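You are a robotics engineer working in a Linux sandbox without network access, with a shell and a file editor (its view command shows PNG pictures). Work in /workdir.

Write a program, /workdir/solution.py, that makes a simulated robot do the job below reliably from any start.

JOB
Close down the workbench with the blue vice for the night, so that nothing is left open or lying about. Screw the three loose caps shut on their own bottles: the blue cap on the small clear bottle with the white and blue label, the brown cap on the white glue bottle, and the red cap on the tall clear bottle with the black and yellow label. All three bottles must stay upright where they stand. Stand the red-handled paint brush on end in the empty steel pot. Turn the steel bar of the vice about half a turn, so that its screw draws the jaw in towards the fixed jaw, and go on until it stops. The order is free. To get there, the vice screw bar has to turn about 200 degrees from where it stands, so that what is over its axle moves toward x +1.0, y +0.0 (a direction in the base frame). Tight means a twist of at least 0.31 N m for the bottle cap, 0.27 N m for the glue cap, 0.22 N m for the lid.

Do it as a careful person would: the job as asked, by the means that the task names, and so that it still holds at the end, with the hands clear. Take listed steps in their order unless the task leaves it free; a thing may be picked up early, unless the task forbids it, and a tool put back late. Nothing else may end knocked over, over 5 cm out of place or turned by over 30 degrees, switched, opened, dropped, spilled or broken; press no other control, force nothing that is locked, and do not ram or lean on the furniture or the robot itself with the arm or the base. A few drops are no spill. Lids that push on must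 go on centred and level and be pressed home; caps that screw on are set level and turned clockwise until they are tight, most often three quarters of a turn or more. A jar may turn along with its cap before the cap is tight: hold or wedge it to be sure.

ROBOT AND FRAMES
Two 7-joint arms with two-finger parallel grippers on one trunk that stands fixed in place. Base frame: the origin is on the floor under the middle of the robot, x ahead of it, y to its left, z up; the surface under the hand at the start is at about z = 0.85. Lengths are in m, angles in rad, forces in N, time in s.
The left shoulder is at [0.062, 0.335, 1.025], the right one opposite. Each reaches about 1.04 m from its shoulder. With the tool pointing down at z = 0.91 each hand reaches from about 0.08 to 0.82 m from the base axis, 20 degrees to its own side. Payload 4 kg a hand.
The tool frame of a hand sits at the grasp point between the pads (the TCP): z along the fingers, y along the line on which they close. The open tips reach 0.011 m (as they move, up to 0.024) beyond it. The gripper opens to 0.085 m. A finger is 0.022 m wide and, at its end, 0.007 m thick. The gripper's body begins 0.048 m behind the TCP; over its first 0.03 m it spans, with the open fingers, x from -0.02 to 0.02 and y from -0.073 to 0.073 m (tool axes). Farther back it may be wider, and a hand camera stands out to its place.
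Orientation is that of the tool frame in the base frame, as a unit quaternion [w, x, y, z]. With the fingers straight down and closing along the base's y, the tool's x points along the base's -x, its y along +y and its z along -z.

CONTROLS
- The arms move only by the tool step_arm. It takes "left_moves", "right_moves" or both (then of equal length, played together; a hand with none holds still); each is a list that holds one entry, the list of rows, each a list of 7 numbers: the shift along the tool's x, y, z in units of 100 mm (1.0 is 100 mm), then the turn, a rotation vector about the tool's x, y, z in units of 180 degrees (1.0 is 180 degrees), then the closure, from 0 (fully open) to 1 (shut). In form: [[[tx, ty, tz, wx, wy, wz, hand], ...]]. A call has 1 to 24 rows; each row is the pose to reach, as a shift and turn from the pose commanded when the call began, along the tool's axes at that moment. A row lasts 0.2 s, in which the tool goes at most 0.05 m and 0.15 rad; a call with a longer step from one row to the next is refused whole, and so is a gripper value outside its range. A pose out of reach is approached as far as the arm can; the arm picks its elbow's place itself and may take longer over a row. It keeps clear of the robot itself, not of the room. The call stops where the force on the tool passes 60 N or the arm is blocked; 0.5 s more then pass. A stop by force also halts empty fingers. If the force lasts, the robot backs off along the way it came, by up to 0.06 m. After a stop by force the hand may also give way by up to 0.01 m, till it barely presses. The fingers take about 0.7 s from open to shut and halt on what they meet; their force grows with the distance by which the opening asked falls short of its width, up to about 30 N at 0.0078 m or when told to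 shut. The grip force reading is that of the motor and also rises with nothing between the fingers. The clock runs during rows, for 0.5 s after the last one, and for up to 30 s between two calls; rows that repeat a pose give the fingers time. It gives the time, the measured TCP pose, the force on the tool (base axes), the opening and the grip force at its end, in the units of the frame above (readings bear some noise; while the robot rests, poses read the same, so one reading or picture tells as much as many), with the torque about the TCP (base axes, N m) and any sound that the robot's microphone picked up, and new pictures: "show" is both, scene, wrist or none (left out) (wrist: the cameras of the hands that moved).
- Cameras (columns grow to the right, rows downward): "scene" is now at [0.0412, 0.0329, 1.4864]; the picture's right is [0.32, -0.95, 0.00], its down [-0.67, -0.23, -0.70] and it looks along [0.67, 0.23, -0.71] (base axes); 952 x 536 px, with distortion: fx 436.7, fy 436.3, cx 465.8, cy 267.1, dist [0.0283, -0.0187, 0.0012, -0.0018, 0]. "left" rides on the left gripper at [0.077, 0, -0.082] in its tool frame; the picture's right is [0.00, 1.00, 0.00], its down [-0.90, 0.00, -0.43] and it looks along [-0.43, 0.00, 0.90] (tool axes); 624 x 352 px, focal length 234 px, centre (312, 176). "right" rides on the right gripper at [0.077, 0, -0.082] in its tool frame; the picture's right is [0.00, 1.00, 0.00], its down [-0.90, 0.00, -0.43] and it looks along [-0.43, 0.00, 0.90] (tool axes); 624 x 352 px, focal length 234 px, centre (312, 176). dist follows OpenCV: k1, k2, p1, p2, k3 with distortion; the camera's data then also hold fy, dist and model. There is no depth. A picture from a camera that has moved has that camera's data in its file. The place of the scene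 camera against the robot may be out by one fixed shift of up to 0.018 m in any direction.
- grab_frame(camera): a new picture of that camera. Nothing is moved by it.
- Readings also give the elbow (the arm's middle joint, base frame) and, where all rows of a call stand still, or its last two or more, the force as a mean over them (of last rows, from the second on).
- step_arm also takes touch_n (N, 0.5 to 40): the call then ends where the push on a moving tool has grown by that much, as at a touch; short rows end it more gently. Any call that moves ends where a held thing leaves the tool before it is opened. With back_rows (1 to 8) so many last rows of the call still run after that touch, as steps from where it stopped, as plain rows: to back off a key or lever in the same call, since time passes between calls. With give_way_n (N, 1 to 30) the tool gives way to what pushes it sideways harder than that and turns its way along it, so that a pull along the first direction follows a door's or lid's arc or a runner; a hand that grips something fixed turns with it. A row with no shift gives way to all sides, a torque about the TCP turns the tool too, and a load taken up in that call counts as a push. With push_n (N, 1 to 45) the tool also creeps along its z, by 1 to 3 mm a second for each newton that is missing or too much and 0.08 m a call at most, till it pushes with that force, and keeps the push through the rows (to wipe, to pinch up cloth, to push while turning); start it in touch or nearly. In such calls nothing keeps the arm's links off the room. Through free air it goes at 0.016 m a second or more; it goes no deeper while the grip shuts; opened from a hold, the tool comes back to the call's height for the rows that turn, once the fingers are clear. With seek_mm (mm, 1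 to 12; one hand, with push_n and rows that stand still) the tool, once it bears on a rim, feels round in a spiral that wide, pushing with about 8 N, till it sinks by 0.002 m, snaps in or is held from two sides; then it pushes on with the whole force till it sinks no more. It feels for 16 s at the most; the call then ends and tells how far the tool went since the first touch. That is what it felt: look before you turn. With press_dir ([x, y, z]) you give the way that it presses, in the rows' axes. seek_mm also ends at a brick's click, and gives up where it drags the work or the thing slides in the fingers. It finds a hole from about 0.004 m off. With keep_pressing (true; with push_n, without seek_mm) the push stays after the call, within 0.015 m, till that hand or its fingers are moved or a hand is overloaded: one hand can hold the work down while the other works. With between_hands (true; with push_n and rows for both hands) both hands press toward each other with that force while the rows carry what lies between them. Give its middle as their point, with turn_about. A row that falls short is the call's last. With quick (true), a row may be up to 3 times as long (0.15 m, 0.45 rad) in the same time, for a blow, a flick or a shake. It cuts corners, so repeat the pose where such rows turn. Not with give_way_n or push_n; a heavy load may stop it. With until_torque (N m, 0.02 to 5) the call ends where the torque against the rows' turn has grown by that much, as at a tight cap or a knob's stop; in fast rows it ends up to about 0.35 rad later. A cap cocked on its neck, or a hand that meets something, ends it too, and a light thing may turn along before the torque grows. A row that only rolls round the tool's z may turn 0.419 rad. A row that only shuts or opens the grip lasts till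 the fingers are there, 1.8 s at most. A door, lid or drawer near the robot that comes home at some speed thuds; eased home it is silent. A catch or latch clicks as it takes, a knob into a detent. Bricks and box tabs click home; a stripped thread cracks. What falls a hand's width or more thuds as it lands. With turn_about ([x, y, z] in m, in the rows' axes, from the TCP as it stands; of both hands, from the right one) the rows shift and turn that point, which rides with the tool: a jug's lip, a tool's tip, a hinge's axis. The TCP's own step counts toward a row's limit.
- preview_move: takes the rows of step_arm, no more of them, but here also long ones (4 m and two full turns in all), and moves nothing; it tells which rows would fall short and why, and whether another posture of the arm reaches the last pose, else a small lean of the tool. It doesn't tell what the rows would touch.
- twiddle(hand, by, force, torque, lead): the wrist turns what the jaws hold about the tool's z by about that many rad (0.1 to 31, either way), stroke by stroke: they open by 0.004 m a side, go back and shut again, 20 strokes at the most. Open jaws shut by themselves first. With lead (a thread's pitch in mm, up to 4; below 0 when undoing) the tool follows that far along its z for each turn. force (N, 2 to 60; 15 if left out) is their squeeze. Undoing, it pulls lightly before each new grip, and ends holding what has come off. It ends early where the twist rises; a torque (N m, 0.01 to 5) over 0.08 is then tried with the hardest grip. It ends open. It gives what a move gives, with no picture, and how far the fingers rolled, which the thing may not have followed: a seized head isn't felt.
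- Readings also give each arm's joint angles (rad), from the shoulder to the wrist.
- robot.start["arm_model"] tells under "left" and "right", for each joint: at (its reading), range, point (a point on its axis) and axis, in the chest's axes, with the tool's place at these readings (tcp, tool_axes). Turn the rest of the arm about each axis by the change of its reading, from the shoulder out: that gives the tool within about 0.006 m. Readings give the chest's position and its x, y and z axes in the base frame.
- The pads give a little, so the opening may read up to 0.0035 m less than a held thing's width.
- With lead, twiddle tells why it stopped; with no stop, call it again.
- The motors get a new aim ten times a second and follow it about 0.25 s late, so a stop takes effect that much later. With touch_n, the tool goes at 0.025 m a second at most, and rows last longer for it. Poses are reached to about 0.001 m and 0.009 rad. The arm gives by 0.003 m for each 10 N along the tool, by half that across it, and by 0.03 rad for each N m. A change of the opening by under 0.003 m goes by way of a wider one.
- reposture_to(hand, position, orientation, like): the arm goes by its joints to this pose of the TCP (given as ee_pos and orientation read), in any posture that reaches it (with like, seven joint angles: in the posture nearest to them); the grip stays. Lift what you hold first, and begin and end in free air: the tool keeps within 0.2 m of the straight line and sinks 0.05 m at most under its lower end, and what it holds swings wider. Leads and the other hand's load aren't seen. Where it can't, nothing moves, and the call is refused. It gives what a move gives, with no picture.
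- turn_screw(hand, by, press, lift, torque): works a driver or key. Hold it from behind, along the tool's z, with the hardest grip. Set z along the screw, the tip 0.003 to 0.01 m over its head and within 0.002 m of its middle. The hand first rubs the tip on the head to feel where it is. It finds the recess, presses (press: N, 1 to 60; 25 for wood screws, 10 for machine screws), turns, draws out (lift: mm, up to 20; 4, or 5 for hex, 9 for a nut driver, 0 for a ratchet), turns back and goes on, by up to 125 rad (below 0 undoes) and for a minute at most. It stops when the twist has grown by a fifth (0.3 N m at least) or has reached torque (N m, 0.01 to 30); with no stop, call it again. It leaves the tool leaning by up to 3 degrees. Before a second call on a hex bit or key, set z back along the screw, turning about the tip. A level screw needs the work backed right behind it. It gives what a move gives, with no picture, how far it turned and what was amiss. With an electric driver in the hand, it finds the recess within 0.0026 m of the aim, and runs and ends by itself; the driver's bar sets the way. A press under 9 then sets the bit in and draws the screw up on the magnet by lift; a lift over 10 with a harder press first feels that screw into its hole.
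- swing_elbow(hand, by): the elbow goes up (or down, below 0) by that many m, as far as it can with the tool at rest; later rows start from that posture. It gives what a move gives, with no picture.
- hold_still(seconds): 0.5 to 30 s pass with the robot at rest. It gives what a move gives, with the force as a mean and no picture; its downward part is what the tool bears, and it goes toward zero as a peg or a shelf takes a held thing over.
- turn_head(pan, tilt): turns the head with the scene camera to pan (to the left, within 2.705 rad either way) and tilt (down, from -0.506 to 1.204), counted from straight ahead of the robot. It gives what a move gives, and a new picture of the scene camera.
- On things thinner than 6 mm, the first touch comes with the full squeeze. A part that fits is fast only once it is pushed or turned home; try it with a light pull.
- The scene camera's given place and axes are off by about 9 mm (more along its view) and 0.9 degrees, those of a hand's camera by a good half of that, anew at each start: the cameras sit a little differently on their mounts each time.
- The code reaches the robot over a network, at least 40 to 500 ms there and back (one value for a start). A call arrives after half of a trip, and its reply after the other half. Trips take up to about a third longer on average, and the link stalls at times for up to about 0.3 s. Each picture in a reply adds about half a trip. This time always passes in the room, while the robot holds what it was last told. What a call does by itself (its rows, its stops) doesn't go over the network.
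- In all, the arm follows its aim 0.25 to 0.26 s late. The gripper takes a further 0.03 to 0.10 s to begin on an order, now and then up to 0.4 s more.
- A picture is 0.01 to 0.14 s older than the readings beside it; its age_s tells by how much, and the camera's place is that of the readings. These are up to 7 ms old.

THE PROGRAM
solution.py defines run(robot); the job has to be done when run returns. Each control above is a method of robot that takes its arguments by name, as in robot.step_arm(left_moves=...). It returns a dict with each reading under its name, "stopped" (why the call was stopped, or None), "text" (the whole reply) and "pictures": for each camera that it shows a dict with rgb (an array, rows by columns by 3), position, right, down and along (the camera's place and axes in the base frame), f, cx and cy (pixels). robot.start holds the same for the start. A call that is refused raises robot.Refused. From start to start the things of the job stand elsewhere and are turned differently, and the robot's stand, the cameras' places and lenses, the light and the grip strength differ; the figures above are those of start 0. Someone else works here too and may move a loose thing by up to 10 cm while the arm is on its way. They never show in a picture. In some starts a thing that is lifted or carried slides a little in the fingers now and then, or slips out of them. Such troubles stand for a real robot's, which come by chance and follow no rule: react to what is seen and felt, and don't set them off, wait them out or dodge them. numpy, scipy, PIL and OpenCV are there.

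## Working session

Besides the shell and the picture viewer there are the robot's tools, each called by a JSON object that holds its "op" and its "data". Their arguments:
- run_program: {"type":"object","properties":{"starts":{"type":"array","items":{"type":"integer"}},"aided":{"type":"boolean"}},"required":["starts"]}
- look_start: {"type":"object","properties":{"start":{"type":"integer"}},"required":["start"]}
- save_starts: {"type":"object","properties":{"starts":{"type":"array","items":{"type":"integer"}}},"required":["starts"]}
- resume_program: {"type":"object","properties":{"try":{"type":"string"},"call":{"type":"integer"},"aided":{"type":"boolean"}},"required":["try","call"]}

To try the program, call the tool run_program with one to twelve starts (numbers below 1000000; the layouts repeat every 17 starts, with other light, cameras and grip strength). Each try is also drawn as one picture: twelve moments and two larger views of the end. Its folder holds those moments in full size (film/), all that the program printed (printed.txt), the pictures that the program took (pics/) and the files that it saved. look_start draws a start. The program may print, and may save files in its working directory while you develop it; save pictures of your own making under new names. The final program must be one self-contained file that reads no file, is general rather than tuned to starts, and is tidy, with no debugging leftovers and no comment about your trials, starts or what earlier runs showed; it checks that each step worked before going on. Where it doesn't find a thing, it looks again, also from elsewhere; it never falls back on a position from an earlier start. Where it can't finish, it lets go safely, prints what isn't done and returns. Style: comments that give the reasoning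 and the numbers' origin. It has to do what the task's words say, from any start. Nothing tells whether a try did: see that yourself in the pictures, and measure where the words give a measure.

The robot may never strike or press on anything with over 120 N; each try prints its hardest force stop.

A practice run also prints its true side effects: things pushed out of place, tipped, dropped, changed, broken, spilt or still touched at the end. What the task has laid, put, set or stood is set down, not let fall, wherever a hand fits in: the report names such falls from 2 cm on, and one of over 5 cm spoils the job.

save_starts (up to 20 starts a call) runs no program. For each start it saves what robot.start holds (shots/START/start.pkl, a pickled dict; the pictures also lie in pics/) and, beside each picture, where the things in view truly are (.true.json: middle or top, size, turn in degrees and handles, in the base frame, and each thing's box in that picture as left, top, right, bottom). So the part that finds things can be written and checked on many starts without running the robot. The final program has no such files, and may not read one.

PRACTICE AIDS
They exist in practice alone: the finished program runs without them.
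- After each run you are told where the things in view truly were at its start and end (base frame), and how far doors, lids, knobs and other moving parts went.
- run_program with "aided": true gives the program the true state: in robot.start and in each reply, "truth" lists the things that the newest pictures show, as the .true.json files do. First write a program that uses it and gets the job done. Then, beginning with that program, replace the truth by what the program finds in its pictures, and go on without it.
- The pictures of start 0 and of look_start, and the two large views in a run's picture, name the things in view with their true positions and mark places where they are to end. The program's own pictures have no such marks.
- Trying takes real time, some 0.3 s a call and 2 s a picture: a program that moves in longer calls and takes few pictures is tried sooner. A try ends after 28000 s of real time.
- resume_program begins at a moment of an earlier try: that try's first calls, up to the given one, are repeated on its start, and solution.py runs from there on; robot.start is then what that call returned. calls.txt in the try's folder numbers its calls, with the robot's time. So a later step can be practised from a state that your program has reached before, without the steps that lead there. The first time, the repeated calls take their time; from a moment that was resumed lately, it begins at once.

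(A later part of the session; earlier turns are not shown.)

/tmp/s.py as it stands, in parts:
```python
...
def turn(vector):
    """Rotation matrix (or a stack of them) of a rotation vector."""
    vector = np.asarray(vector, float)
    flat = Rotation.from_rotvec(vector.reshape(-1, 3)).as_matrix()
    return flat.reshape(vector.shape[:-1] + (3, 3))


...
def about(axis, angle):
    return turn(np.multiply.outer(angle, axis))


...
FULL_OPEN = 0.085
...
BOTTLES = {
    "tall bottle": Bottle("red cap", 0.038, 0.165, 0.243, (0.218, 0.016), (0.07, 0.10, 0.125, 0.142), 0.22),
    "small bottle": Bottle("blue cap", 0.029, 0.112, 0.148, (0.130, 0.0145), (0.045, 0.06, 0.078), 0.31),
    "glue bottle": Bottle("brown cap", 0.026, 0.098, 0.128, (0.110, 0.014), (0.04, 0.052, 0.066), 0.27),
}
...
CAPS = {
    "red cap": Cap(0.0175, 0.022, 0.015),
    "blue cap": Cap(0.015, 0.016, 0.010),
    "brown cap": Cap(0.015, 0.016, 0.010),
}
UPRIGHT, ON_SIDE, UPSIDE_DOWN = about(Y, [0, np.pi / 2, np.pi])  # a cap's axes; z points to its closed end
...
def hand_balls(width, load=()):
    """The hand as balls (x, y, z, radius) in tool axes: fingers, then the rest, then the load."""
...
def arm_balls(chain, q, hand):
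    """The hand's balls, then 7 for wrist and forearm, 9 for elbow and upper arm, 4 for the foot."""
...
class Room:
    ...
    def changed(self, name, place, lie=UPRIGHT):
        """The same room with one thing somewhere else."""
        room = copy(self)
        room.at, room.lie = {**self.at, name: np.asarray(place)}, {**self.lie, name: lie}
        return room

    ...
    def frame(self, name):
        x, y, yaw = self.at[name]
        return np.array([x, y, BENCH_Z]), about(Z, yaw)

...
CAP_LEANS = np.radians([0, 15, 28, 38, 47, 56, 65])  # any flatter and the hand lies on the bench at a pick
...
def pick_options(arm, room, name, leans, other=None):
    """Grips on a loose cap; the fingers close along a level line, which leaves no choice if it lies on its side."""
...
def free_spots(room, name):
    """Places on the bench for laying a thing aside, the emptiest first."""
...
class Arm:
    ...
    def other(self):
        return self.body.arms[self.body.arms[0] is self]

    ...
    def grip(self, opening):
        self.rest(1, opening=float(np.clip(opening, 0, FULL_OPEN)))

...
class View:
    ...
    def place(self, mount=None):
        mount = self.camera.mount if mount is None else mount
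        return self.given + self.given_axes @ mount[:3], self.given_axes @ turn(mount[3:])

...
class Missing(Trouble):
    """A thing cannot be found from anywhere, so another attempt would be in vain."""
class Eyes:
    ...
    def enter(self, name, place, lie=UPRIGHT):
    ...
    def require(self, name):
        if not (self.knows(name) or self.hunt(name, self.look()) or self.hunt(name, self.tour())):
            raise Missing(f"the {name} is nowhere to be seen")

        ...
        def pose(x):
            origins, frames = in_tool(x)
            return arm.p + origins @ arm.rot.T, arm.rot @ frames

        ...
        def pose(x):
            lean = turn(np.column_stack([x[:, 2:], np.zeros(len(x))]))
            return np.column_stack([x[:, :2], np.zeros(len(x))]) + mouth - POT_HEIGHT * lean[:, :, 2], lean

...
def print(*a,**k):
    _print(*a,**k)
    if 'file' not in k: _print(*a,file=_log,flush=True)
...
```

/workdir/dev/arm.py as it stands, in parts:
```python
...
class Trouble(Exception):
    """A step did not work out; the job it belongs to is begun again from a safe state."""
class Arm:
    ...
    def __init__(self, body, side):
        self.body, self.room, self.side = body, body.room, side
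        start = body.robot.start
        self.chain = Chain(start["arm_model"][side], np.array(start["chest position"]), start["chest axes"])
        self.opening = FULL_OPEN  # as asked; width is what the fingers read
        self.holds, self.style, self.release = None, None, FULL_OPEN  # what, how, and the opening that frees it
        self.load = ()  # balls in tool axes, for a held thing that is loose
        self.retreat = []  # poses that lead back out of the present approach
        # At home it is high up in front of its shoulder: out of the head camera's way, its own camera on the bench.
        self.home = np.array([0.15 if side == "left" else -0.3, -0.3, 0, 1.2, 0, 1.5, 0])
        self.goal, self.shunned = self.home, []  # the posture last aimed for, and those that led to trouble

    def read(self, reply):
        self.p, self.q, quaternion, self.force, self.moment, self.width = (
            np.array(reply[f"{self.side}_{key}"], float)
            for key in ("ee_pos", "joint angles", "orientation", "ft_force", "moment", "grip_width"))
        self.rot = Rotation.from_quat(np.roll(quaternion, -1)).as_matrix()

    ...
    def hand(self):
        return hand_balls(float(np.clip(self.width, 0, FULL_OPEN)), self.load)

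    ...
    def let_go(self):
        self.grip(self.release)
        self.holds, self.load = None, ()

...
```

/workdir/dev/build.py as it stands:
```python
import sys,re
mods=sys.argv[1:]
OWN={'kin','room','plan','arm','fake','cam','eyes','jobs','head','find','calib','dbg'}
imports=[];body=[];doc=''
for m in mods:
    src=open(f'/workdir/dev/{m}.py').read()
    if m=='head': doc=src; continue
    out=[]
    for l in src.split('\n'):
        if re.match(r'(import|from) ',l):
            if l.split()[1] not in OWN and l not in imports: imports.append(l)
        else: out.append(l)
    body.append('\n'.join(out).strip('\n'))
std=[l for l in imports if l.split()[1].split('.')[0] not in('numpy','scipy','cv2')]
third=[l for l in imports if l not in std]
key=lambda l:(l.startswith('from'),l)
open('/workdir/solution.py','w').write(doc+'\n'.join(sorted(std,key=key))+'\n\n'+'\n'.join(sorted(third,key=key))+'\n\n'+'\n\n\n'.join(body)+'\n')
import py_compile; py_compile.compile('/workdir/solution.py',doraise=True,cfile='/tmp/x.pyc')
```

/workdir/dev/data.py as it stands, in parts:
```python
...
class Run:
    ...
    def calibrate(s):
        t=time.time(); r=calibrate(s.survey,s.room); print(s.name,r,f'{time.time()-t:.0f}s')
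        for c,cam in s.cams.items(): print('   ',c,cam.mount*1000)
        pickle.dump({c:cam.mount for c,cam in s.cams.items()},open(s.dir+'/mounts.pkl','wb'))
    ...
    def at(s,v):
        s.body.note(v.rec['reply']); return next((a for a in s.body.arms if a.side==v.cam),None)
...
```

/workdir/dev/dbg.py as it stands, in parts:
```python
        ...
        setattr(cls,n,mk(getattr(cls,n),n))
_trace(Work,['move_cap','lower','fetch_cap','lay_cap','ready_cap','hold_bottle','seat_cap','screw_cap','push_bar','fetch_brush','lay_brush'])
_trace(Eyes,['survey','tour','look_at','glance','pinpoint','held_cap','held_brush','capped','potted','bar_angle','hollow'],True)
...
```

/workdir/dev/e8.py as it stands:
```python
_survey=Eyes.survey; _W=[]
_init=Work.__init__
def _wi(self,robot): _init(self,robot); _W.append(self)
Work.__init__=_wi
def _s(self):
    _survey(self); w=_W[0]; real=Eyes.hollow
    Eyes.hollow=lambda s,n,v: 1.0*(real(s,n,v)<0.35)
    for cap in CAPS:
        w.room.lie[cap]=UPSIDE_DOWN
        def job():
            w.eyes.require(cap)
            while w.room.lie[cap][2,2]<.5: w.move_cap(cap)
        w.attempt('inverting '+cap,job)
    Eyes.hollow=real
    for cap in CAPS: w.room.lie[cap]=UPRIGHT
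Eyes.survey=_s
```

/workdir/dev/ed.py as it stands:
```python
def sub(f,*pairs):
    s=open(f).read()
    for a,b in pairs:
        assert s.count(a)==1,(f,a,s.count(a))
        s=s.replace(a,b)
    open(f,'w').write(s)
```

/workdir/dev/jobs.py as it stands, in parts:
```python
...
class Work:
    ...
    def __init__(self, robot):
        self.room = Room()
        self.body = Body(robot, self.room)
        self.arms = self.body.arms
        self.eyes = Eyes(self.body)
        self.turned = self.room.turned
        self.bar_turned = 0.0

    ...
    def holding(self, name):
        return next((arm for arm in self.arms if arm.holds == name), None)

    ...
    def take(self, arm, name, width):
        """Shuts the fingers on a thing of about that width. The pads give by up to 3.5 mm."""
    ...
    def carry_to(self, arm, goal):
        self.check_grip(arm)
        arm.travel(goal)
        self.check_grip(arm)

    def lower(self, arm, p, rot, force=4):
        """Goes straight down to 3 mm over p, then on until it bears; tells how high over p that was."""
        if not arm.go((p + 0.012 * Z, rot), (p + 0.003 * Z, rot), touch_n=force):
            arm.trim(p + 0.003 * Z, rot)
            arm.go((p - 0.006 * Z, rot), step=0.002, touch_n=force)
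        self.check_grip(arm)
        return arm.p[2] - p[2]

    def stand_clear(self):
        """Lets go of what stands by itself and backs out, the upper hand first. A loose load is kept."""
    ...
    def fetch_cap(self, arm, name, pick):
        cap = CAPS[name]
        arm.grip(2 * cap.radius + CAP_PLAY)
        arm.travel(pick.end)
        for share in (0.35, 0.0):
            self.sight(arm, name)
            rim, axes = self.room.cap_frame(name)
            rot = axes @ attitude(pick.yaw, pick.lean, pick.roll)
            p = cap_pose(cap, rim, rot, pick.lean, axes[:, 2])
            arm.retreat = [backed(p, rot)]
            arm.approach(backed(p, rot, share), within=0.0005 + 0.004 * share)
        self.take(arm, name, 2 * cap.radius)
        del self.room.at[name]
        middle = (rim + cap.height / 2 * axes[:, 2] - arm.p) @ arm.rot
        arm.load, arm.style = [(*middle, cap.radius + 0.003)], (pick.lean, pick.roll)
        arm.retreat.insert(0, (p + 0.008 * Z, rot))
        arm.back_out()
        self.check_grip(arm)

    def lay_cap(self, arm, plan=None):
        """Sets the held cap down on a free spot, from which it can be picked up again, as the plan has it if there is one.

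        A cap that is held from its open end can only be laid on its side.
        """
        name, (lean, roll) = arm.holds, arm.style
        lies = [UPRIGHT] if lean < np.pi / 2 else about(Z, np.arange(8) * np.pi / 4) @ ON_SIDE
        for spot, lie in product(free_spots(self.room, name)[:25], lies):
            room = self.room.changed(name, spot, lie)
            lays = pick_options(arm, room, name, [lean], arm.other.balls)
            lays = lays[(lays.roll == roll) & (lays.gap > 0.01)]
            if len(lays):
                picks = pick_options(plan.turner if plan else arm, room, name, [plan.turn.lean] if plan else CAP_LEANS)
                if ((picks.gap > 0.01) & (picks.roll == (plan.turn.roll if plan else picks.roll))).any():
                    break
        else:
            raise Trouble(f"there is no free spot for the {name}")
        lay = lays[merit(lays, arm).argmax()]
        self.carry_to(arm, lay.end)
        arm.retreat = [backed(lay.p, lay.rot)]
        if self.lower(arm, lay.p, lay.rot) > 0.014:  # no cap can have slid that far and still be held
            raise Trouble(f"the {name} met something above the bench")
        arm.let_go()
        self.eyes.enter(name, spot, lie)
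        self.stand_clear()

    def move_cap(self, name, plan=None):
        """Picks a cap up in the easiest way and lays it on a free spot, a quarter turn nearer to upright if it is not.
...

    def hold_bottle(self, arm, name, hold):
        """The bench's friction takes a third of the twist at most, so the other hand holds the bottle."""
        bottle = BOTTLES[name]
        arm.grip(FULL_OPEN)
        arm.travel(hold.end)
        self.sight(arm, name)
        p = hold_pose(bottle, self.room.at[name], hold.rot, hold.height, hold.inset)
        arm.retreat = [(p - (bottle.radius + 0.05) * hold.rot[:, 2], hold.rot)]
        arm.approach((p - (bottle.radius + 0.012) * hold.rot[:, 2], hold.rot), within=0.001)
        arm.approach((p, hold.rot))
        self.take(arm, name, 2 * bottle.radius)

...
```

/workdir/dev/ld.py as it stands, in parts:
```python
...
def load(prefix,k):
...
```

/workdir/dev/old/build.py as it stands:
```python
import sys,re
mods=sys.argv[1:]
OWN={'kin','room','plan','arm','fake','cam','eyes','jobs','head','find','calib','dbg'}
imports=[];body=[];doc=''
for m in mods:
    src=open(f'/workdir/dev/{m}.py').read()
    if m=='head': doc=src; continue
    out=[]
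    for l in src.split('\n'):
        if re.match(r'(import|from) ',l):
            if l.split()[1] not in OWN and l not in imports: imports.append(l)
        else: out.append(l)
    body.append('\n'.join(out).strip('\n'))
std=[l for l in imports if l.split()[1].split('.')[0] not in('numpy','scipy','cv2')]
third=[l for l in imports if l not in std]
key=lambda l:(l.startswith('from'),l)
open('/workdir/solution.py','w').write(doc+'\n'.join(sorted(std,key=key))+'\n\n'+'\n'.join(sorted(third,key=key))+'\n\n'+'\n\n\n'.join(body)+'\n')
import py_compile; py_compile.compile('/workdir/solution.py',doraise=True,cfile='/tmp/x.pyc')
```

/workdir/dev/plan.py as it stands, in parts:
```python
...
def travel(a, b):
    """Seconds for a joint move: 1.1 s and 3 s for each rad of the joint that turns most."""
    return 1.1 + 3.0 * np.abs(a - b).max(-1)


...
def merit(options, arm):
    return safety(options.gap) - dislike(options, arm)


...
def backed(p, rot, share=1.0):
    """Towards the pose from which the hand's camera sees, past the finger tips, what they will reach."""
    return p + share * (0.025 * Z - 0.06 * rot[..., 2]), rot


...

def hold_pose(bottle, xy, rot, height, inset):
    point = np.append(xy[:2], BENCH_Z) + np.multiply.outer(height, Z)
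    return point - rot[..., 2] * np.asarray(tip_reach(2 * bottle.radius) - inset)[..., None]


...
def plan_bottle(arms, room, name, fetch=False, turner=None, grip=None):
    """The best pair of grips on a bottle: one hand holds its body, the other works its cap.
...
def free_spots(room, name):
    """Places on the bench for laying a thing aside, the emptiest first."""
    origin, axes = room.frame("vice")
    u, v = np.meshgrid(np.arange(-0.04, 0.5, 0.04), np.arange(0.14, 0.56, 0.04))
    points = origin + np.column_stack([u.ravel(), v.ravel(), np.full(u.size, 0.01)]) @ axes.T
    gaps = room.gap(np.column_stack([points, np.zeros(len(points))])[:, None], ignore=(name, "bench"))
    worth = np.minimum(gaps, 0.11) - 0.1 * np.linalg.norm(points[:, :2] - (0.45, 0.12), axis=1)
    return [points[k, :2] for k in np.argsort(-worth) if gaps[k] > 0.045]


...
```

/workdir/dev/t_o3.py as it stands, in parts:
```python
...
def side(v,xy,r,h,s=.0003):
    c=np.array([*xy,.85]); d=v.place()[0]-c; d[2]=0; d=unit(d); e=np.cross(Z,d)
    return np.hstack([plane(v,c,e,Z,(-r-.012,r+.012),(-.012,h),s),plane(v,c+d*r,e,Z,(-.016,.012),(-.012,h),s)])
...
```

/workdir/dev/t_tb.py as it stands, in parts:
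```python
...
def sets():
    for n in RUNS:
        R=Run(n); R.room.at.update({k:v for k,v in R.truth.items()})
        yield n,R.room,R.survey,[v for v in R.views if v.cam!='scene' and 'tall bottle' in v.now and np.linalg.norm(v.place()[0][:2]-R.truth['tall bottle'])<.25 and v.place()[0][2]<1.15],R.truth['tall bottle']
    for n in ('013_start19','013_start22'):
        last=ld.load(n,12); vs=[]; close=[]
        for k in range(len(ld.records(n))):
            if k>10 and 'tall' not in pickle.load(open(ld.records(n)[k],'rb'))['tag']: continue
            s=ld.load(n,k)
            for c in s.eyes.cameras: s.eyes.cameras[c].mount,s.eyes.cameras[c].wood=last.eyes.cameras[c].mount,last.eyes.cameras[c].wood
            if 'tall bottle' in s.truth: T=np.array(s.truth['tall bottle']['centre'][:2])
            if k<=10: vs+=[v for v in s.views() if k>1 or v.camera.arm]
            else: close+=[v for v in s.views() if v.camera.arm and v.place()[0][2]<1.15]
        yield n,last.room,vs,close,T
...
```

{"op": "run_program", "data": {"starts": [20,23,26], "aided": true}}

```text
start 20: the program ran to its end; ended at 80 s after 34 calls; force stops 0; side effects: white spirit/cap is still touched; picture: runs/016_start20/film.png
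truly, at the start (base frame, m): alcohol bottle middle [0.643, 0.362, 0.924], turned -124.0 degrees; round glue bottle middle [0.368, 0.234, 0.914], turned 0.0 degrees; sugar soap bottle middle [0.95, 0.198, 0.971], turned -72.0 degrees; paint brush middle [0.539, 0.022, 0.856], turned -144.0 degrees; brush pot middle [0.818, 0.044, 0.89], turned -119.0 degrees; vice screw bar middle [0.38, -0.149, 0.896], turned to 200.0 degrees (shut 0.0, open 200.0); vice jaw middle [0.38, -0.074, 0.92], slid to 0.0033 (shut 0.0, open 0.08); wood stain tin middle [0.45, 0.425, 0.909], turned -10.0 degrees
truly, at the end (base frame, m): alcohol bottle middle [0.643, 0.362, 0.924], turned -124.0 degrees; round glue bottle middle [0.368, 0.234, 0.914], turned 0.0 degrees; sugar soap bottle middle [0.95, 0.198, 0.971], turned -72.0 degrees; paint brush middle [0.539, 0.022, 0.856], turned -144.0 degrees; brush pot middle [0.818, 0.044, 0.89], turned -119.0 degrees; foam model stand middle [1.564, -1.463, 0.943], turned -90.0 degrees; vice screw bar middle [0.38, -0.149, 0.896], turned to 200.0 degrees (shut 0.0, open 200.0); lid middle [0.748, 0.14, 0.931], turned -90.0 degrees; bottle cap middle [0.69, 0.12, 0.858], turned -90.0 degrees; glue cap middle [0.6, 0.12, 0.858], turned -90.0 degrees; left side bench drawer middle [0.678, 0.155, 0.711], slid to 0.0 (shut 0.0, open 0.385); spray can middle [0.75, 0.445, 0.939], turned -10.0 degrees; lid middle [0.75, 0.445, 1.023], turned -10.0 degrees; plywood former middle [1.03, 0.045, 0.853], turned 0.0 degrees; resin cup middle [1.0, 0.4, 0.88], turned -90.0 degrees; measuring cup middle [1.07, 0.31, 0.88], turned -90.0 degrees
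truly, parts that move: vice screw bar turns from 0 (shut) to 200 (open) degrees: 200 at the start, 200 to 200 on the way, 200 at the end; vice jaw slides from 0 (shut) to 80 (open) mm: 3.3 at the start, 3.3 to 3.3 on the way, 3.3 at the end; left side bench drawer slides from 0 (shut) to 385 (open) mm: 0 at the start, 0 to 0 on the way, 0 at the end
he glue bottle: there is no free spot for the red cap.
While closing the glue bottle: there is no free spot for the red cap.
While closing the small bottle: there is no free spot for the red cap.
While closing the small bottle: there is no free spot for the red cap.
While closing the small bottle: there is no free spot for the red cap.
While closing the small bottle: there is no free spot for the red cap.
While closing the small bottle: there is no free spot for the red cap.
While closing the small bottle: there is no free spot for the red cap.
While closing the small bottle: there is no free spot for the red cap.
While closing the small bottle: there is no free spot for the red cap.
While closing the tall bottle: there is no free spot for the red cap.
While closing the tall bottle: there is no free spot for the red cap.
While closing the tall bottle: there is no free spot for the red cap.
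While closing the tall bottle: there is no free spot for the red cap.
While closing the tall bottle: there is no free spot for the red cap.
While closing the tall bottle: there is no free spot for the red cap.
While closing the tall bottle: there is no free spot for the red cap.
While closing the tall bottle: there is no free spot for the red cap.
While standing the brush in the pot: there is no free spot for the red cap.
While standing the brush in the pot: there is no free spot for the red cap.
While standing the brush in the pot: there is no free spot for the red cap.
While standing the brush in the pot: there is no free spot for the red cap.
While standing the brush in the pot: there is no free spot for the red cap.
While standing the brush in the pot: there is no free spot for the red cap.
While standing the brush in the pot: there is no free spot for the red cap.
While standing the brush in the pot: there is no free spot for the red cap.
While closing the vice: there is no free spot for the red cap.
While closing the vice: there is no free spot for the red cap.
While closing the vice: there is no free spot for the red cap.
While closing the vice: there is no free spot for the red cap.
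While closing the vice: there is no free spot for the red cap.
While closing the vice: there is no free spot for the red cap.
While closing the vice: there is no free spot for the red cap.
While closing the vice: there is no free spot for the red cap.
Not done: closing the glue bottle, closing the small bottle, closing the tall bottle, standing the brush in the pot, closing the vice.

start 23: the program ran to its end; ended at 89 s after 34 calls; force stops 0; side effects: white spirit/cap is still touched; picture: runs/016_start23/film.png
truly, at the start (base frame, m): alcohol bottle middle [0.573, 0.318, 0.924], turned -82.0 degrees; round glue bottle middle [0.417, 0.236, 0.914], turned 70.0 degrees; sugar soap bottle middle [0.714, 0.33, 0.971], turned -174.0 degrees; paint brush middle [0.554, 0.031, 0.856], turned -161.0 degrees; brush pot middle [0.891, 0.26, 0.89], turned 39.0 degrees; vice screw bar middle [0.38, -0.099, 0.896], turned to 200.0 degrees (shut 0.0, open 200.0); vice jaw middle [0.38, -0.024, 0.92], slid to 0.0033 (shut 0.0, open 0.08); wood stain tin middle [0.45, 0.475, 0.909], turned -10.0 degrees; glue cap middle [0.422, 0.17, 0.858], turned -90.0 degrees; bottle cap middle [0.512, 0.17, 0.858], turned -90.0 degrees
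truly, at the end (base frame, m): alcohol bottle middle [0.573, 0.318, 0.924], turned -82.0 degrees; round glue bottle middle [0.417, 0.236, 0.914], turned 70.0 degrees; sugar soap bottle middle [0.714, 0.33, 0.971], turned -174.0 degrees; paint brush middle [0.554, 0.031, 0.856], turned -161.0 degrees; brush pot middle [0.891, 0.26, 0.89], turned 39.0 degrees; foam model stand middle [1.564, -1.413, 0.943], turned -90.0 degrees; vice screw bar middle [0.38, -0.099, 0.896], turned to 200.0 degrees (shut 0.0, open 200.0); lid middle [0.567, 0.158, 0.936], turned -90.0 degrees; bottle cap middle [0.512, 0.17, 0.858], turned -90.0 degrees; glue cap middle [0.422, 0.17, 0.858], turned -90.0 degrees; vice jaw middle [0.38, -0.024, 0.92], slid to 0.0033 (shut 0.0, open 0.08); plywood former middle [0.852, 0.095, 0.853], turned 0.0 degrees; wood stain tin middle [0.45, 0.475, 0.909], turned -10.0 degrees; spray can middle [0.75, 0.495, 0.939], turned -10.0 degrees; lid middle [0.75, 0.495, 1.023], turned -10.0 degrees
truly, parts that move: vice screw bar turns from 0 (shut) to 200 (open) degrees: 200 at the start, 200 to 200 on the way, 200 at the end; vice jaw slides from 0 (shut) to 80 (open) mm: 3.3 at the start, 3.3 to 3.3 on the way, 3.3 at the end; left side bench drawer slides from 0 (shut) to 385 (open) mm: 0 at the start, 0 to 0 on the way, 0 at the end
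he glue bottle: there is no free spot for the red cap.
While closing the glue bottle: there is no free spot for the red cap.
While closing the small bottle: there is no free spot for the red cap.
While closing the small bottle: there is no free spot for the red cap.
While closing the small bottle: there is no free spot for the red cap.
While closing the small bottle: there is no free spot for the red cap.
While closing the small bottle: there is no free spot for the red cap.
While closing the small bottle: there is no free spot for the red cap.
While closing the small bottle: there is no free spot for the red cap.
While closing the small bottle: there is no free spot for the red cap.
While closing the tall bottle: there is no free spot for the red cap.
While closing the tall bottle: there is no free spot for the red cap.
While closing the tall bottle: there is no free spot for the red cap.
While closing the tall bottle: there is no free spot for the red cap.
While closing the tall bottle: there is no free spot for the red cap.
While closing the tall bottle: there is no free spot for the red cap.
While closing the tall bottle: there is no free spot for the red cap.
While closing the tall bottle: there is no free spot for the red cap.
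While standing the brush in the pot: there is no free spot for the red cap.
While standing the brush in the pot: there is no free spot for the red cap.
While standing the brush in the pot: there is no free spot for the red cap.
While standing the brush in the pot: there is no free spot for the red cap.
While standing the brush in the pot: there is no free spot for the red cap.
While standing the brush in the pot: there is no free spot for the red cap.
While standing the brush in the pot: there is no free spot for the red cap.
While standing the brush in the pot: there is no free spot for the red cap.
While closing the vice: there is no free spot for the red cap.
While closing the vice: there is no free spot for the red cap.
While closing the vice: there is no free spot for the red cap.
While closing the vice: there is no free spot for the red cap.
While closing the vice: there is no free spot for the red cap.
While closing the vice: there is no free spot for the red cap.
While closing the vice: there is no free spot for the red cap.
While closing the vice: there is no free spot for the red cap.
Not done: closing the glue bottle, closing the small bottle, closing the tall bottle, standing the brush in the pot, closing the vice.

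start 26: the program ran to its end; ended at 83 s after 34 calls; force stops 0; side effects: white spirit/cap is still touched; picture: runs/016_start26/film.png
truly, at the start (base frame, m): alcohol bottle middle [0.654, 0.303, 0.924], turned -165.0 degrees; round glue bottle middle [0.447, 0.157, 0.914], turned 173.0 degrees; sugar soap bottle middle [0.712, 0.143, 0.971], turned 14.0 degrees; paint brush middle [0.595, -0.066, 0.856], turned -80.0 degrees; brush pot middle [0.787, -0.094, 0.89], turned -111.0 degrees; foam model stand middle [1.564, -1.513, 0.943], turned -90.0 degrees; vice screw bar middle [0.38, -0.199, 0.896], turned to 200.0 degrees (shut 0.0, open 200.0); vice jaw middle [0.38, -0.124, 0.92], slid to 0.0033 (shut 0.0, open 0.08); glue cap middle [0.384, 0.07, 0.858], turned -90.0 degrees; wood stain tin middle [0.45, 0.375, 0.909], turned -10.0 degrees; bottle cap middle [0.474, 0.07, 0.858], turned -90.0 degrees; lid middle [0.564, 0.07, 0.861], turned -90.0 degrees
truly, at the end (base frame, m): alcohol bottle middle [0.654, 0.303, 0.924], turned -165.0 degrees; round glue bottle middle [0.447, 0.157, 0.914], turned 173.0 degrees; sugar soap bottle middle [0.712, 0.143, 0.971], turned 14.0 degrees; paint brush middle [0.595, -0.066, 0.856], turned -80.0 degrees; brush pot middle [0.787, -0.094, 0.89], turned -111.0 degrees; foam model stand middle [1.564, -1.513, 0.943], turned -90.0 degrees; vice screw bar middle [0.38, -0.199, 0.896], turned to 200.0 degrees (shut 0.0, open 200.0); lid middle [0.58, 0.03, 0.926], turned -91.0 degrees; bottle cap middle [0.474, 0.07, 0.858], turned -90.0 degrees; glue cap middle [0.384, 0.07, 0.858], turned -90.0 degrees; plywood former middle [0.814, -0.005, 0.853], turned 0.0 degrees; vice jaw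 middle [0.38, -0.124, 0.92], slid to 0.0033 (shut 0.0, open 0.08); wood stain tin middle [0.45, 0.375, 0.909], turned -10.0 degrees; spray can middle [0.75, 0.395, 0.939], turned -10.0 degrees; lid middle [0.75, 0.395, 1.023], turned -10.0 degrees
truly, parts that move: vice screw bar turns from 0 (shut) to 200 (open) degrees: 200 at the start, 200 to 200 on the way, 200 at the end; vice jaw slides from 0 (shut) to 80 (open) mm: 3.3 at the start, 3.3 to 3.3 on the way, 3.3 at the end
he glue bottle: there is no free spot for the red cap.
While closing the glue bottle: there is no free spot for the red cap.
While closing the small bottle: there is no free spot for the red cap.
While closing the small bottle: there is no free spot for the red cap.
While closing the small bottle: there is no free spot for the red cap.
While closing the small bottle: there is no free spot for the red cap.
While closing the small bottle: there is no free spot for the red cap.
While closing the small bottle: there is no free spot for the red cap.
While closing the small bottle: there is no free spot for the red cap.
While closing the small bottle: there is no free spot for the red cap.
While closing the tall bottle: there is no free spot for the red cap.
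While closing the tall bottle: there is no free spot for the red cap.
While closing the tall bottle: there is no free spot for the red cap.
While closing the tall bottle: there is no free spot for the red cap.
While closing the tall bottle: there is no free spot for the red cap.
While closing the tall bottle: there is no free spot for the red cap.
While closing the tall bottle: there is no free spot for the red cap.
While closing the tall bottle: there is no free spot for the red cap.
While standing the brush in the pot: there is no free spot for the red cap.
While standing the brush in the pot: there is no free spot for the red cap.
While standing the brush in the pot: there is no free spot for the red cap.
While standing the brush in the pot: there is no free spot for the red cap.
While standing the brush in the pot: there is no free spot for the red cap.
While standing the brush in the pot: there is no free spot for the red cap.
While standing the brush in the pot: there is no free spot for the red cap.
While standing the brush in the pot: there is no free spot for the red cap.
While closing the vice: there is no free spot for the red cap.
While closing the vice: there is no free spot for the red cap.
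While closing the vice: there is no free spot for the red cap.
While closing the vice: there is no free spot for the red cap.
While closing the vice: there is no free spot for the red cap.
While closing the vice: there is no free spot for the red cap.
While closing the vice: there is no free spot for the red cap.
While closing the vice: there is no free spot for the red cap.
Not done: closing the glue bottle, closing the small bottle, closing the tall bottle, standing the brush in the pot, closing the vice.
```

```bash
cd /workdir/dev; grep -v "look_at\|hunt\|no free spot" ../runs/016_start26/log.txt | cut -c1-170 | head -12; cat > t_r.py <<'E'
from ld import *
import time
s=load('016_start26',13); room=s.room; n='red cap'
spots=free_spots(room,n)
for lean in np.pi-CAP_LEANS[2:]:
  for arm in s.arms:
    picks=pick_options(arm,room.changed(n,room.at[n],UPSIDE_DOWN),n,[lean])
    out=[]
    for roll in (0,np.pi):
        c=0
        for spot,lie in product(spots[:6],about(Z,np.arange(8)*np.pi/4)@ON_SIDE):
            l=pick_options(arm,room.changed(n,spot,lie),n,[lean]); c+=int(((l.roll==roll)&(l.gap>.01)).any())
        out.append((int((picks.roll==roll).sum()),c))
    print(round(np.degrees(lean)),arm.side,'roll 0 (picks, lays)',out[0],'roll pi',out[1])
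E
OMP_NUM_THREADS=1 python3 t_r.py
```

```text
  tour [] t=44.0 real=34 v10 9
  calibrate (1382, np.float64(0.00020101628702573482)) [array([ -4. ,   1.5,  -3.5, -13.4,  -0.3,  -7.6]), array([  3. ,   9. , -10. ,   2.3,   4.2, -10.4]), array([-11.9
  survey [] t=44.0 real=59 v10 None
  glance [] t=44.0 real=10 v13 None
      confirm red cap 1v s=0.75 True err [-0.3  0.1] lie [ 0.  0. -1.] true tilt 0
  hollow ['red cap'] t=72.7 real=0 v14 -0.02843213
  pinpoint ['red cap'] t=72.7 real=2 v14 right [0.5839 0.0193 0.942 ] w 0.0534 True
      confirm red cap 1v s=0.75 True err [-0.6 -0.1] lie [ 0.  0. -1.] true tilt 0
  hollow ['red cap'] t=75.5 real=0 v15 0.0081551075
  pinpoint ['red cap'] t=75.5 real=1 v15 right [0.5724 0.0455 0.8975] w 0.0534 True
  fetch_cap ['red cap'] t=83.4 real=15 v15 right [0.5831 0.0214 0.9414] w 0.0337 None
Not done: closing the glue bottle, closing the small bottle, closing the tall bottle, standing the brush in the pot, closing the vice.
152 left roll 0 (picks, lays) (81, 2) roll pi (121, 0)
152 right roll 0 (picks, lays) (79, 5) roll pi (116, 2)
142 left roll 0 (picks, lays) (48, 4) roll pi (71, 0)
142 right roll 0 (picks, lays) (61, 8) roll pi (84, 2)
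133 left roll 0 (picks, lays) (6, 7) roll pi (49, 4)
133 right roll 0 (picks, lays) (23, 9) roll pi (76, 6)
124 left roll 0 (picks, lays) (0, 10) roll pi (17, 8)
124 right roll 0 (picks, lays) (0, 9) roll pi (34, 9)
115 left roll 0 (picks, lays) (0, 24) roll pi (4, 13)
115 right roll 0 (picks, lays) (0, 16) roll pi (15, 13)
```

```bash
cd /workdir/dev; python3 - <<'E'
from ed import sub
sub('plan.py',
('''def hold_pose(bottle''','''def plan_lay(arm, room, name, grip, onward=None):
    """A free spot and a pose for laying down a cap that is held with grip (lean, roll).

    It must be possible to pick it up again from its closed end, as the plan onward has it if there is one.
    A cap that is held from its open end can only be laid on its side.
    """
    lies = [UPRIGHT] if grip[0] < np.pi / 2 else about(Z, np.arange(12) * np.pi / 6) @ ON_SIDE
    for spot, lie in product(free_spots(room, name)[:25], lies):
        after = room.changed(name, spot, lie)
        lays = pick_options(arm, after, name, grip[:1], arm.other.balls)
        lays = lays[(lays.roll == grip[1]) & (lays.gap > 0.01)]
        for picker in ([onward.turner] if onward else [arm, arm.other]) if len(lays) else []:
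            picks = pick_options(picker, after, name, [onward.turn.lean] if onward else CAP_LEANS)
            if ((picks.gap > 0.01) & (picks.roll == (onward.turn.roll if onward else picks.roll))).any():
                return Plan(place=spot, lie=lie, lay=lays[merit(lays, arm).argmax()])
    return None


def plan_move(arms, room, name, onward=None):
    """The easiest grip on a cap with which it can be laid down elsewhere, a quarter turn nearer to upright if it is not.

    The hand does that turn by picking with about 45 degrees of lean, and laying with as much the other way.
    """
    best = max(np.arccos(room.lie[name][2, 2]) - np.pi / 4, 0.0)
    found, failed = [], set()
    for arm in arms:
        picks = pick_options(arm, room, name, np.pi - CAP_LEANS[2:] if best > np.pi / 2 else CAP_LEANS, arm.other.balls)
        found += [(worth, arm, picks[k]) for k, worth in enumerate(merit(picks, arm) - np.abs(picks.lean - best))]
    for _, arm, pick in sorted(found, key=lambda entry: -entry[0]):
        if (arm, pick.lean, pick.roll) not in failed and plan_lay(arm, room, name, (pick.lean, pick.roll), onward):
            return Plan(arm=arm, pick=pick)
        failed.add((arm, pick.lean, pick.roll))
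    return None


def hold_pose(bottle'''))
E
cat > t_r.py <<'E'
from ld import *
import time
dg=lambda a:int(round(np.degrees(a)))
for run in ('016_start26','016_start20','016_start23','013_start19','013_start22'):
  s=load(run,13)
  for n in CAPS:
    room=s.room.changed(n,s.room.at[n],UPSIDE_DOWN); out=[]; t=time.time()
    while room.lie[n][2,2]<.5:
        m=plan_move(s.arms,room,n)
        if not m: out.append('NONE'); break
        l=plan_lay(m.arm,room,n,(m.pick.lean,m.pick.roll))
        out.append(f'{m.arm.side} lean {dg(m.pick.lean)} roll {dg(m.pick.roll)} gap {m.pick.gap*1000:.0f}/{l.lay.gap*1000:.0f} at {l.place.round(2)} {l.lie[:,2].round(1)}')
        room=room.changed(n,l.place,l.lie)
    print(run[-2:],n,*out,f'{time.time()-t:.0f}s',sep=' | ',flush=True)
E
OMP_NUM_THREADS=1 python3 t_r.py
```

```text
26 | red cap | right lean 133 roll 180 gap 28/19 at [0.58 0.18] [0. 1. 0.] | NONE | 1s
26 | blue cap | left lean 152 roll 0 gap 33/18 at [0.34 0.22] [0.5 0.9 0. ] | NONE | 0s
26 | brown cap | right lean 142 roll 0 gap 30/34 at [0.34 0.22] [0.5 0.9 0. ] | NONE | 0s
20 | red cap | right lean 133 roll 180 gap 27/13 at [0.5  0.19] [0. 1. 0.] | left lean 47 roll 180 gap 20/14 at [0.46 0.15] [0. 0. 1.] | 4s
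20 | blue cap | right lean 142 roll 180 gap 40/34 at [ 0.7  -0.01] [0. 1. 0.] | left lean 38 roll 180 gap 18/36 at [0.46 0.15] [0. 0. 1.] | 3s
20 | brown cap | left lean 133 roll 180 gap 38/23 at [0.46 0.15] [-0.9 -0.5  0. ] | right lean 56 roll 180 gap 19/32 at [ 0.7  -0.01] [0. 0. 1.] | 1s
23 | red cap | right lean 142 roll 180 gap 35/22 at [0.74 0.08] [0. 1. 0.] | left lean 65 roll 180 gap 41/13 at [0.74 0.04] [0. 0. 1.] | 2s
23 | blue cap | right lean 142 roll 180 gap 25/24 at [0.74 0.08] [0. 1. 0.] | left lean 65 roll 180 gap 38/14 at [0.74 0.04] [0. 0. 1.] | 1s
23 | brown cap | right lean 142 roll 0 gap 8/34 at [0.74 0.12] [0. 1. 0.] | left lean 65 roll 180 gap 16/14 at [0.74 0.04] [0. 0. 1.] | 1s
19 | red cap | right lean 142 roll 180 gap 34/18 at [0.34 0.19] [0.9 0.5 0. ] | NONE | 1s
19 | blue cap | right lean 152 roll 180 gap 31/27 at [ 0.74 -0.01] [0. 1. 0.] | left lean 65 roll 0 gap 38/13 at [0.38 0.23] [0. 0. 1.] | 2s
19 | brown cap | left lean 142 roll 180 gap 39/19 at [0.34 0.19] [0.9 0.5 0. ] | NONE | 1s
22 | red cap | left lean 142 roll 180 gap 38/18 at [0.39 0.2 ] [0.9 0.5 0. ] | left lean 47 roll 180 gap 39/14 at [0.43 0.2 ] [0. 0. 1.] | 1s
22 | blue cap | right lean 133 roll 180 gap 31/26 at [0.43 0.2 ] [1. 0. 0.] | left lean 56 roll 0 gap 36/31 at [0.43 0.2 ] [0. 0. 1.] | 1s
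22 | brown cap | right lean 133 roll 180 gap 38/26 at [0.43 0.2 ] [1. 0. 0.] | left lean 56 roll 0 gap 37/31 at [0.43 0.2 ] [0. 0. 1.] | 1s
```

```bash
cd /workdir/dev; python3 - <<'E'
from ed import sub
sub('plan.py',
('''    It must be possible to pick it up again from its closed end, as the plan onward has it if there is one.
    A cap that is held from its open end can only be laid on its side.
    """
    lies = [UPRIGHT] if grip[0] < np.pi / 2 else about(Z, np.arange(12) * np.pi / 6) @ ON_SIDE
    for spot, lie in product(free_spots(room, name)[:25], lies):
        after = room.changed(name, spot, lie)
        lays = pick_options(arm, after, name, grip[:1], arm.other.balls)
        lays = lays[(lays.roll == grip[1]) & (lays.gap > 0.01)]
        for picker in ([onward.turner] if onward else [arm, arm.other]) if len(lays) else []:
            picks = pick_options(picker, after, name, [onward.turn.lean] if onward else CAP_LEANS)
            if ((picks.gap > 0.01) & (picks.roll == (onward.turn.roll if onward else picks.roll))).any():
                return Plan(place=spot, lie=lie, lay=lays[merit(lays, arm).argmax()])
    return None
''','''    A cap that is held from its open end can only be laid on its side, and must be fit for another quarter
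    turn there. An upright one must be fit for the grip that the plan onward wants, if there is one.
    """
    def grips(arm, room, lean, roll):
        options = pick_options(arm, room, name, [lean], arm.other.parked)
        return options[(options.roll == roll) & (options.gap > 0.01)]

    lies = [UPRIGHT] if grip[0] < np.pi / 2 else about(Z, np.arange(12) * np.pi / 6) @ ON_SIDE
    for spot, lie in product(free_spots(room, name)[:25], lies):
        after = room.changed(name, spot, lie)
        lays = grips(arm, after, *grip)
        if not len(lays) or lie is not UPRIGHT and not plan_move([arm, arm.other], after, name):
            continue
        if not onward or len(grips(onward.turner, after, onward.turn.lean, onward.turn.roll)):
            return Plan(place=spot, lie=lie, pose=lays[merit(lays, arm).argmax()])
    return None
'''),
('''else CAP_LEANS, arm.other.balls)''','''else CAP_LEANS, arm.other.parked)'''))
sub('arm.py',('''        self.goal, self.shunned''','''        self.parked = arm_balls(self.chain, self.home, hand_balls(FULL_OPEN))
        self.goal, self.shunned'''),
('''        self.load = ()  # balls in tool axes, for a held thing that is loose
''','''        self.load, self.source = (), None  # for a held thing that is loose: balls in tool axes, and where it lay
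'''))
sub('jobs.py',
('''        self.take(arm, name, 2 * cap.radius)
        del self.room.at[name]
''','''        self.take(arm, name, 2 * cap.radius)
        pick.p, pick.rot = p, rot
        arm.source = Plan(place=self.room.at.pop(name), lie=axes, pose=pick)
'''),
(open('jobs.py').read().split('    def lay_cap(')[1].split('    def hold_bottle')[0],
'''self, arm, onward=None):
        """Sets the held cap down on a free spot, or else where it came from."""
        name = arm.holds
        lay = plan_lay(arm, self.room, name, arm.style, onward) or arm.source
        self.carry_to(arm, lay.pose.end)
        arm.retreat = [backed(lay.pose.p, lay.pose.rot)]
        if self.lower(arm, lay.pose.p, lay.pose.rot) > 0.014:  # no cap can have slid that far and still be held
            raise Trouble(f"the {name} met something above the bench")
        arm.let_go()
        self.eyes.enter(name, lay.place, lay.lie)
        self.stand_clear()

    def ready_cap(self, name):
        """Plans the two grips on a bottle and, unless its cap sits on it already, gets that in hand.

        A cap that is tipped over, or lies too near something for the lean that its bottle calls for, is
        first picked up in some other way and laid down again: three such moves cover both.
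        """
        cap, loose, onward = BOTTLES[name].cap, name not in self.room.turned, None
        for _ in range(4):
            turner = self.holding(cap)
            if turner:
                plan = turner.style[0] < np.pi / 2 and plan_bottle(self.arms, self.room, name, turner=turner, grip=turner.style)
                if plan:
                    return plan
                self.lay_cap(turner, onward)
            if not loose or self.room.lie[cap][2, 2] > 0.5:
                plan = plan_bottle(self.arms, self.room, name, fetch=loose)
                if plan:
                    break
                onward = loose and plan_bottle(self.arms, self.room, name)
                if not onward:
                    raise Trouble(f"no pair of grips reaches the {name} and its cap")
            move = plan_move(self.arms, self.room, cap, onward)
            if move is None:
                raise Trouble(f"the {cap} cannot be reached")
            self.fetch_cap(move.arm, cap, move.pick)
        else:
            raise Trouble(f"the {cap} cannot be taken in a way that suits its bottle")
        if loose:
            picks = pick_options(plan.turner, self.room, cap, [plan.turn.lean], plan.holder.balls)
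            picks = picks[picks.roll == plan.turn.roll]
            if not len(picks):
                raise Trouble(f"the {cap} cannot be reached")
            worth = merit(picks, plan.turner) - 0.08 * travel(picks.end, plan.turn.end)
            self.fetch_cap(plan.turner, cap, picks[worth.argmax()])
        return plan

'''))
s=open('jobs.py').read()
s=s.replace("        self.turned = self.room.turned\n","").replace("self.turned","self.room.turned")
open('jobs.py','w').write(s)
sub('dbg.py',("'move_cap',",""))
sub('e8.py',("            while w.room.lie[cap][2,2]<.5: w.move_cap(cap)","""            while w.room.lie[cap][2,2]<.5:
                m=plan_move(w.arms,w.room,cap)
                if m is None: raise Missing('no move')
                w.fetch_cap(m.arm,cap,m.pick); w.lay_cap(m.arm)"""),
("            w.eyes.require(cap)\n","            if w.holding(cap): w.lay_cap(w.holding(cap))\n            w.eyes.require(cap)\n"))
E
sed -i 's/l.lay.gap/l.pose.gap/' t_r.py; OMP_NUM_THREADS=1 python3 t_r.py
```

```text
26 | red cap | right lean 133 roll 180 gap 28/13 at [0.34 0.26] [0. 1. 0.] | left lean 65 roll 0 gap 9/12 at [0.34 0.22] [0. 0. 1.] | 5s
26 | blue cap | right lean 142 roll 0 gap 19/16 at [0.34 0.18] [0. 1. 0.] | left lean 65 roll 0 gap 22/13 at [0.34 0.22] [0. 0. 1.] | 15s
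26 | brown cap | right lean 142 roll 0 gap 30/16 at [0.34 0.18] [0. 1. 0.] | left lean 65 roll 0 gap 22/13 at [0.34 0.22] [0. 0. 1.] | 6s
20 | red cap | right lean 133 roll 180 gap 27/13 at [0.5  0.19] [0. 1. 0.] | left lean 47 roll 180 gap 20/14 at [0.46 0.15] [0. 0. 1.] | 4s
20 | blue cap | right lean 142 roll 180 gap 40/34 at [ 0.7  -0.01] [0. 1. 0.] | left lean 38 roll 180 gap 18/36 at [0.46 0.15] [0. 0. 1.] | 3s
20 | brown cap | left lean 133 roll 180 gap 38/23 at [0.46 0.15] [-0.9 -0.5  0. ] | right lean 56 roll 180 gap 19/32 at [ 0.7  -0.01] [0. 0. 1.] | 2s
23 | red cap | right lean 142 roll 180 gap 35/22 at [0.74 0.08] [0. 1. 0.] | left lean 65 roll 180 gap 41/13 at [0.74 0.04] [0. 0. 1.] | 2s
23 | blue cap | right lean 142 roll 180 gap 25/24 at [0.74 0.08] [0. 1. 0.] | left lean 65 roll 180 gap 38/14 at [0.74 0.04] [0. 0. 1.] | 1s
23 | brown cap | right lean 142 roll 0 gap 8/34 at [0.74 0.12] [0. 1. 0.] | left lean 65 roll 180 gap 16/14 at [0.74 0.04] [0. 0. 1.] | 1s
19 | red cap | right lean 142 roll 180 gap 34/36 at [ 0.74 -0.01] [0. 1. 0.] | left lean 65 roll 0 gap 41/12 at [0.38 0.23] [0. 0. 1.] | 4s
19 | blue cap | right lean 152 roll 180 gap 31/27 at [ 0.74 -0.01] [0. 1. 0.] | left lean 65 roll 0 gap 38/13 at [0.38 0.23] [0. 0. 1.] | 2s
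19 | brown cap | right lean 142 roll 180 gap 42/34 at [0.34 0.15] [1. 0. 0.] | left lean 47 roll 180 gap 32/15 at [0.38 0.15] [0. 0. 1.] | 3s
22 | red cap | left lean 142 roll 180 gap 38/18 at [0.39 0.2 ] [0.9 0.5 0. ] | left lean 47 roll 180 gap 39/14 at [0.43 0.2 ] [0. 0. 1.] | 1s
22 | blue cap | right lean 133 roll 180 gap 31/26 at [0.43 0.2 ] [1. 0. 0.] | left lean 56 roll 0 gap 36/31 at [0.43 0.2 ] [0. 0. 1.] | 0s
22 | brown cap | right lean 133 roll 180 gap 38/26 at [0.43 0.2 ] [1. 0. 0.] | left lean 56 roll 0 gap 37/31 at [0.43 0.2 ] [0. 0. 1.] | 0s
```

```bash
cd /workdir/dev; cat > t_l.py <<'E'
import json,glob,numpy as np
for s in range(17):
    T={}
    for f in glob.glob(f'/workdir/shots/{s}/**/*.true.json',recursive=True)+glob.glob(f'/workdir/shots/{s+102}/**/*.true.json',recursive=True):
        d=json.load(open(f)); d=d if isinstance(d,list) else d.get('things',d)
        for t in d:
            if not(t['name']=='lid' and t['size'][0]>.05): T[t['name']]=t
    b=T.get('vice screw bar')
    if not b: print(s,'no bar'); continue
    o=np.array(b['centre'][:2]); a=np.arctan2(b['axis'][0],-b['axis'][1]); R=np.array([[np.cos(a),np.sin(a)],[-np.sin(a),np.cos(a)]])
    print(s,round(np.degrees(a)),*[f"{n.split()[0]} {(R@(np.array(T[n]['centre'][:2])-o)).round(2)}" for n in ('plywood former','lid','resin cup','measuring cup','paint brush','brush pot') if n in T], T.get('plywood former',{}).get('size'))
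E
python3 t_l.py
```

```text
0 0 paint [0.19 0.12] brush [0.51 0.14] None
1 0 paint [0.25 0.18] brush [0.58 0.43] None
2 0 lid [0.21 0.27] paint [0.19 0.16] brush [0.46 0.35] None
3 0 paint [0.16 0.17] brush [0.44 0.19] None
4 0 paint [0.48 0.29] brush [0.33 0.36] None
5 0 paint [0.14 0.22] brush [0.29 0.11] None
6 0 lid [0.22 0.27] paint [0.17 0.13] brush [0.51 0.36] None
7 0 lid [0.21 0.27] paint [0.18 0.14] brush [0.31 0.16] None
8 -45 paint [0.17 0.14] brush [0.49 0.43] None
9 0 lid [0.18 0.27] paint [0.21 0.13] brush [0.41 0.11] None
10 0 paint [0.42 0.28] brush [0.49 0.46] None
11 0 paint [0.16 0.18] brush [0.39 0.35] None
12 0 lid [0.2  0.27] paint [0.25 0.14] brush [0.36 0.14] None
13 0 lid [0.19 0.27] paint [0.12 0.14] brush [0.24 0.12] None
14 0 paint [0.29 0.14] brush [0.52 0.25] None
15 0 lid [0.26 0.27] paint [0.14 0.16] brush [0.54 0.35] None
16 0 paint [0.43 0.13] brush [0.34 0.2 ] None
```

```bash
cd /workdir/dev; python3 - <<'E'
from ed import sub
sub('plan.py',
('''    """Places on the bench for laying a thing aside, the emptiest first."""
    origin, axes = room.frame("vice")
    u, v = np.meshgrid(np.arange(-0.04, 0.5, 0.04), np.arange(0.14, 0.56, 0.04))
''','''    """Places for laying a thing aside, the emptiest first: behind the dog holes, and short of the scraps of plywood."""
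    origin, axes = room.frame("vice")
    u, v = np.meshgrid(np.arange(-0.06, 0.345, 0.04), np.arange(0.165, 0.56, 0.04))
'''))
E
OMP_NUM_THREADS=1 python3 t_r.py; python3 build.py kin room plan arm cam find eyes jobs dbg e8
```

```text
26 | red cap | right lean 133 roll 180 gap 28/27 at [0.32 0.17] [0.9 0.5 0. ] | left lean 65 roll 0 gap 11/12 at [0.32 0.17] [0. 0. 1.] | 1s
26 | blue cap | left lean 152 roll 0 gap 33/17 at [0.32 0.17] [0.5 0.9 0. ] | left lean 47 roll 180 gap 15/23 at [0.32 0.17] [0. 0. 1.] | 0s
26 | brown cap | right lean 142 roll 0 gap 30/34 at [0.32 0.17] [0.5 0.9 0. ] | left lean 47 roll 180 gap 15/24 at [0.32 0.13] [0. 0. 1.] | 1s
20 | red cap | right lean 133 roll 180 gap 27/10 at [0.52 0.22] [0.9 0.5 0. ] | left lean 65 roll 0 gap 12/12 at [0.52 0.22] [0. 0. 1.] | 5s
20 | blue cap | right lean 142 roll 180 gap 40/26 at [0.32 0.14] [1. 0. 0.] | left lean 38 roll 180 gap 6/36 at [0.48 0.18] [0. 0. 1.] | 3s
20 | brown cap | left lean 133 roll 180 gap 38/16 at [0.48 0.18] [-0.9 -0.5  0. ] | right lean 65 roll 180 gap 9/12 at [0.32 0.34] [0. 0. 1.] | 2s
23 | red cap | right lean 142 roll 180 gap 35/26 at [0.32 0.31] [0.9 0.5 0. ] | left lean 47 roll 180 gap 10/14 at [0.64 0.19] [0. 0. 1.] | 2s
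23 | blue cap | right lean 142 roll 180 gap 25/26 at [0.32 0.31] [0.9 0.5 0. ] | left lean 47 roll 180 gap 11/15 at [0.32 0.35] [0. 0. 1.] | 1s
23 | brown cap | right lean 142 roll 0 gap 8/34 at [0.72 0.11] [0. 1. 0.] | left lean 65 roll 0 gap 6/13 at [0.32 0.35] [0. 0. 1.] | 2s
19 | red cap | right lean 142 roll 180 gap 34/20 at [0.32 0.17] [1. 0. 0.] | left lean 47 roll 180 gap 26/21 at [0.32 0.17] [0. 0. 1.] | 1s
19 | blue cap | right lean 152 roll 180 gap 31/23 at [0.32 0.17] [1. 0. 0.] | right lean 65 roll 180 gap 45/19 at [0.32 0.17] [0. 0. 1.] | 0s
19 | brown cap | left lean 142 roll 180 gap 39/11 at [0.32 0.21] [0.9 0.5 0. ] | left lean 47 roll 180 gap 10/15 at [0.4  0.18] [0. 0. 1.] | 6s
22 | red cap | left lean 142 roll 180 gap 38/36 at [0.37 0.22] [0.9 0.5 0. ] | left lean 47 roll 180 gap 32/14 at [0.45 0.22] [0. 0. 1.] | 1s
22 | blue cap | right lean 133 roll 180 gap 31/23 at [0.45 0.22] [1. 0. 0.] | left lean 56 roll 0 gap 28/31 at [0.45 0.22] [0. 0. 1.] | 0s
22 | brown cap | right lean 133 roll 180 gap 38/23 at [0.45 0.22] [1. 0. 0.] | left lean 56 roll 0 gap 35/31 at [0.45 0.22] [0. 0. 1.] | 0s
```

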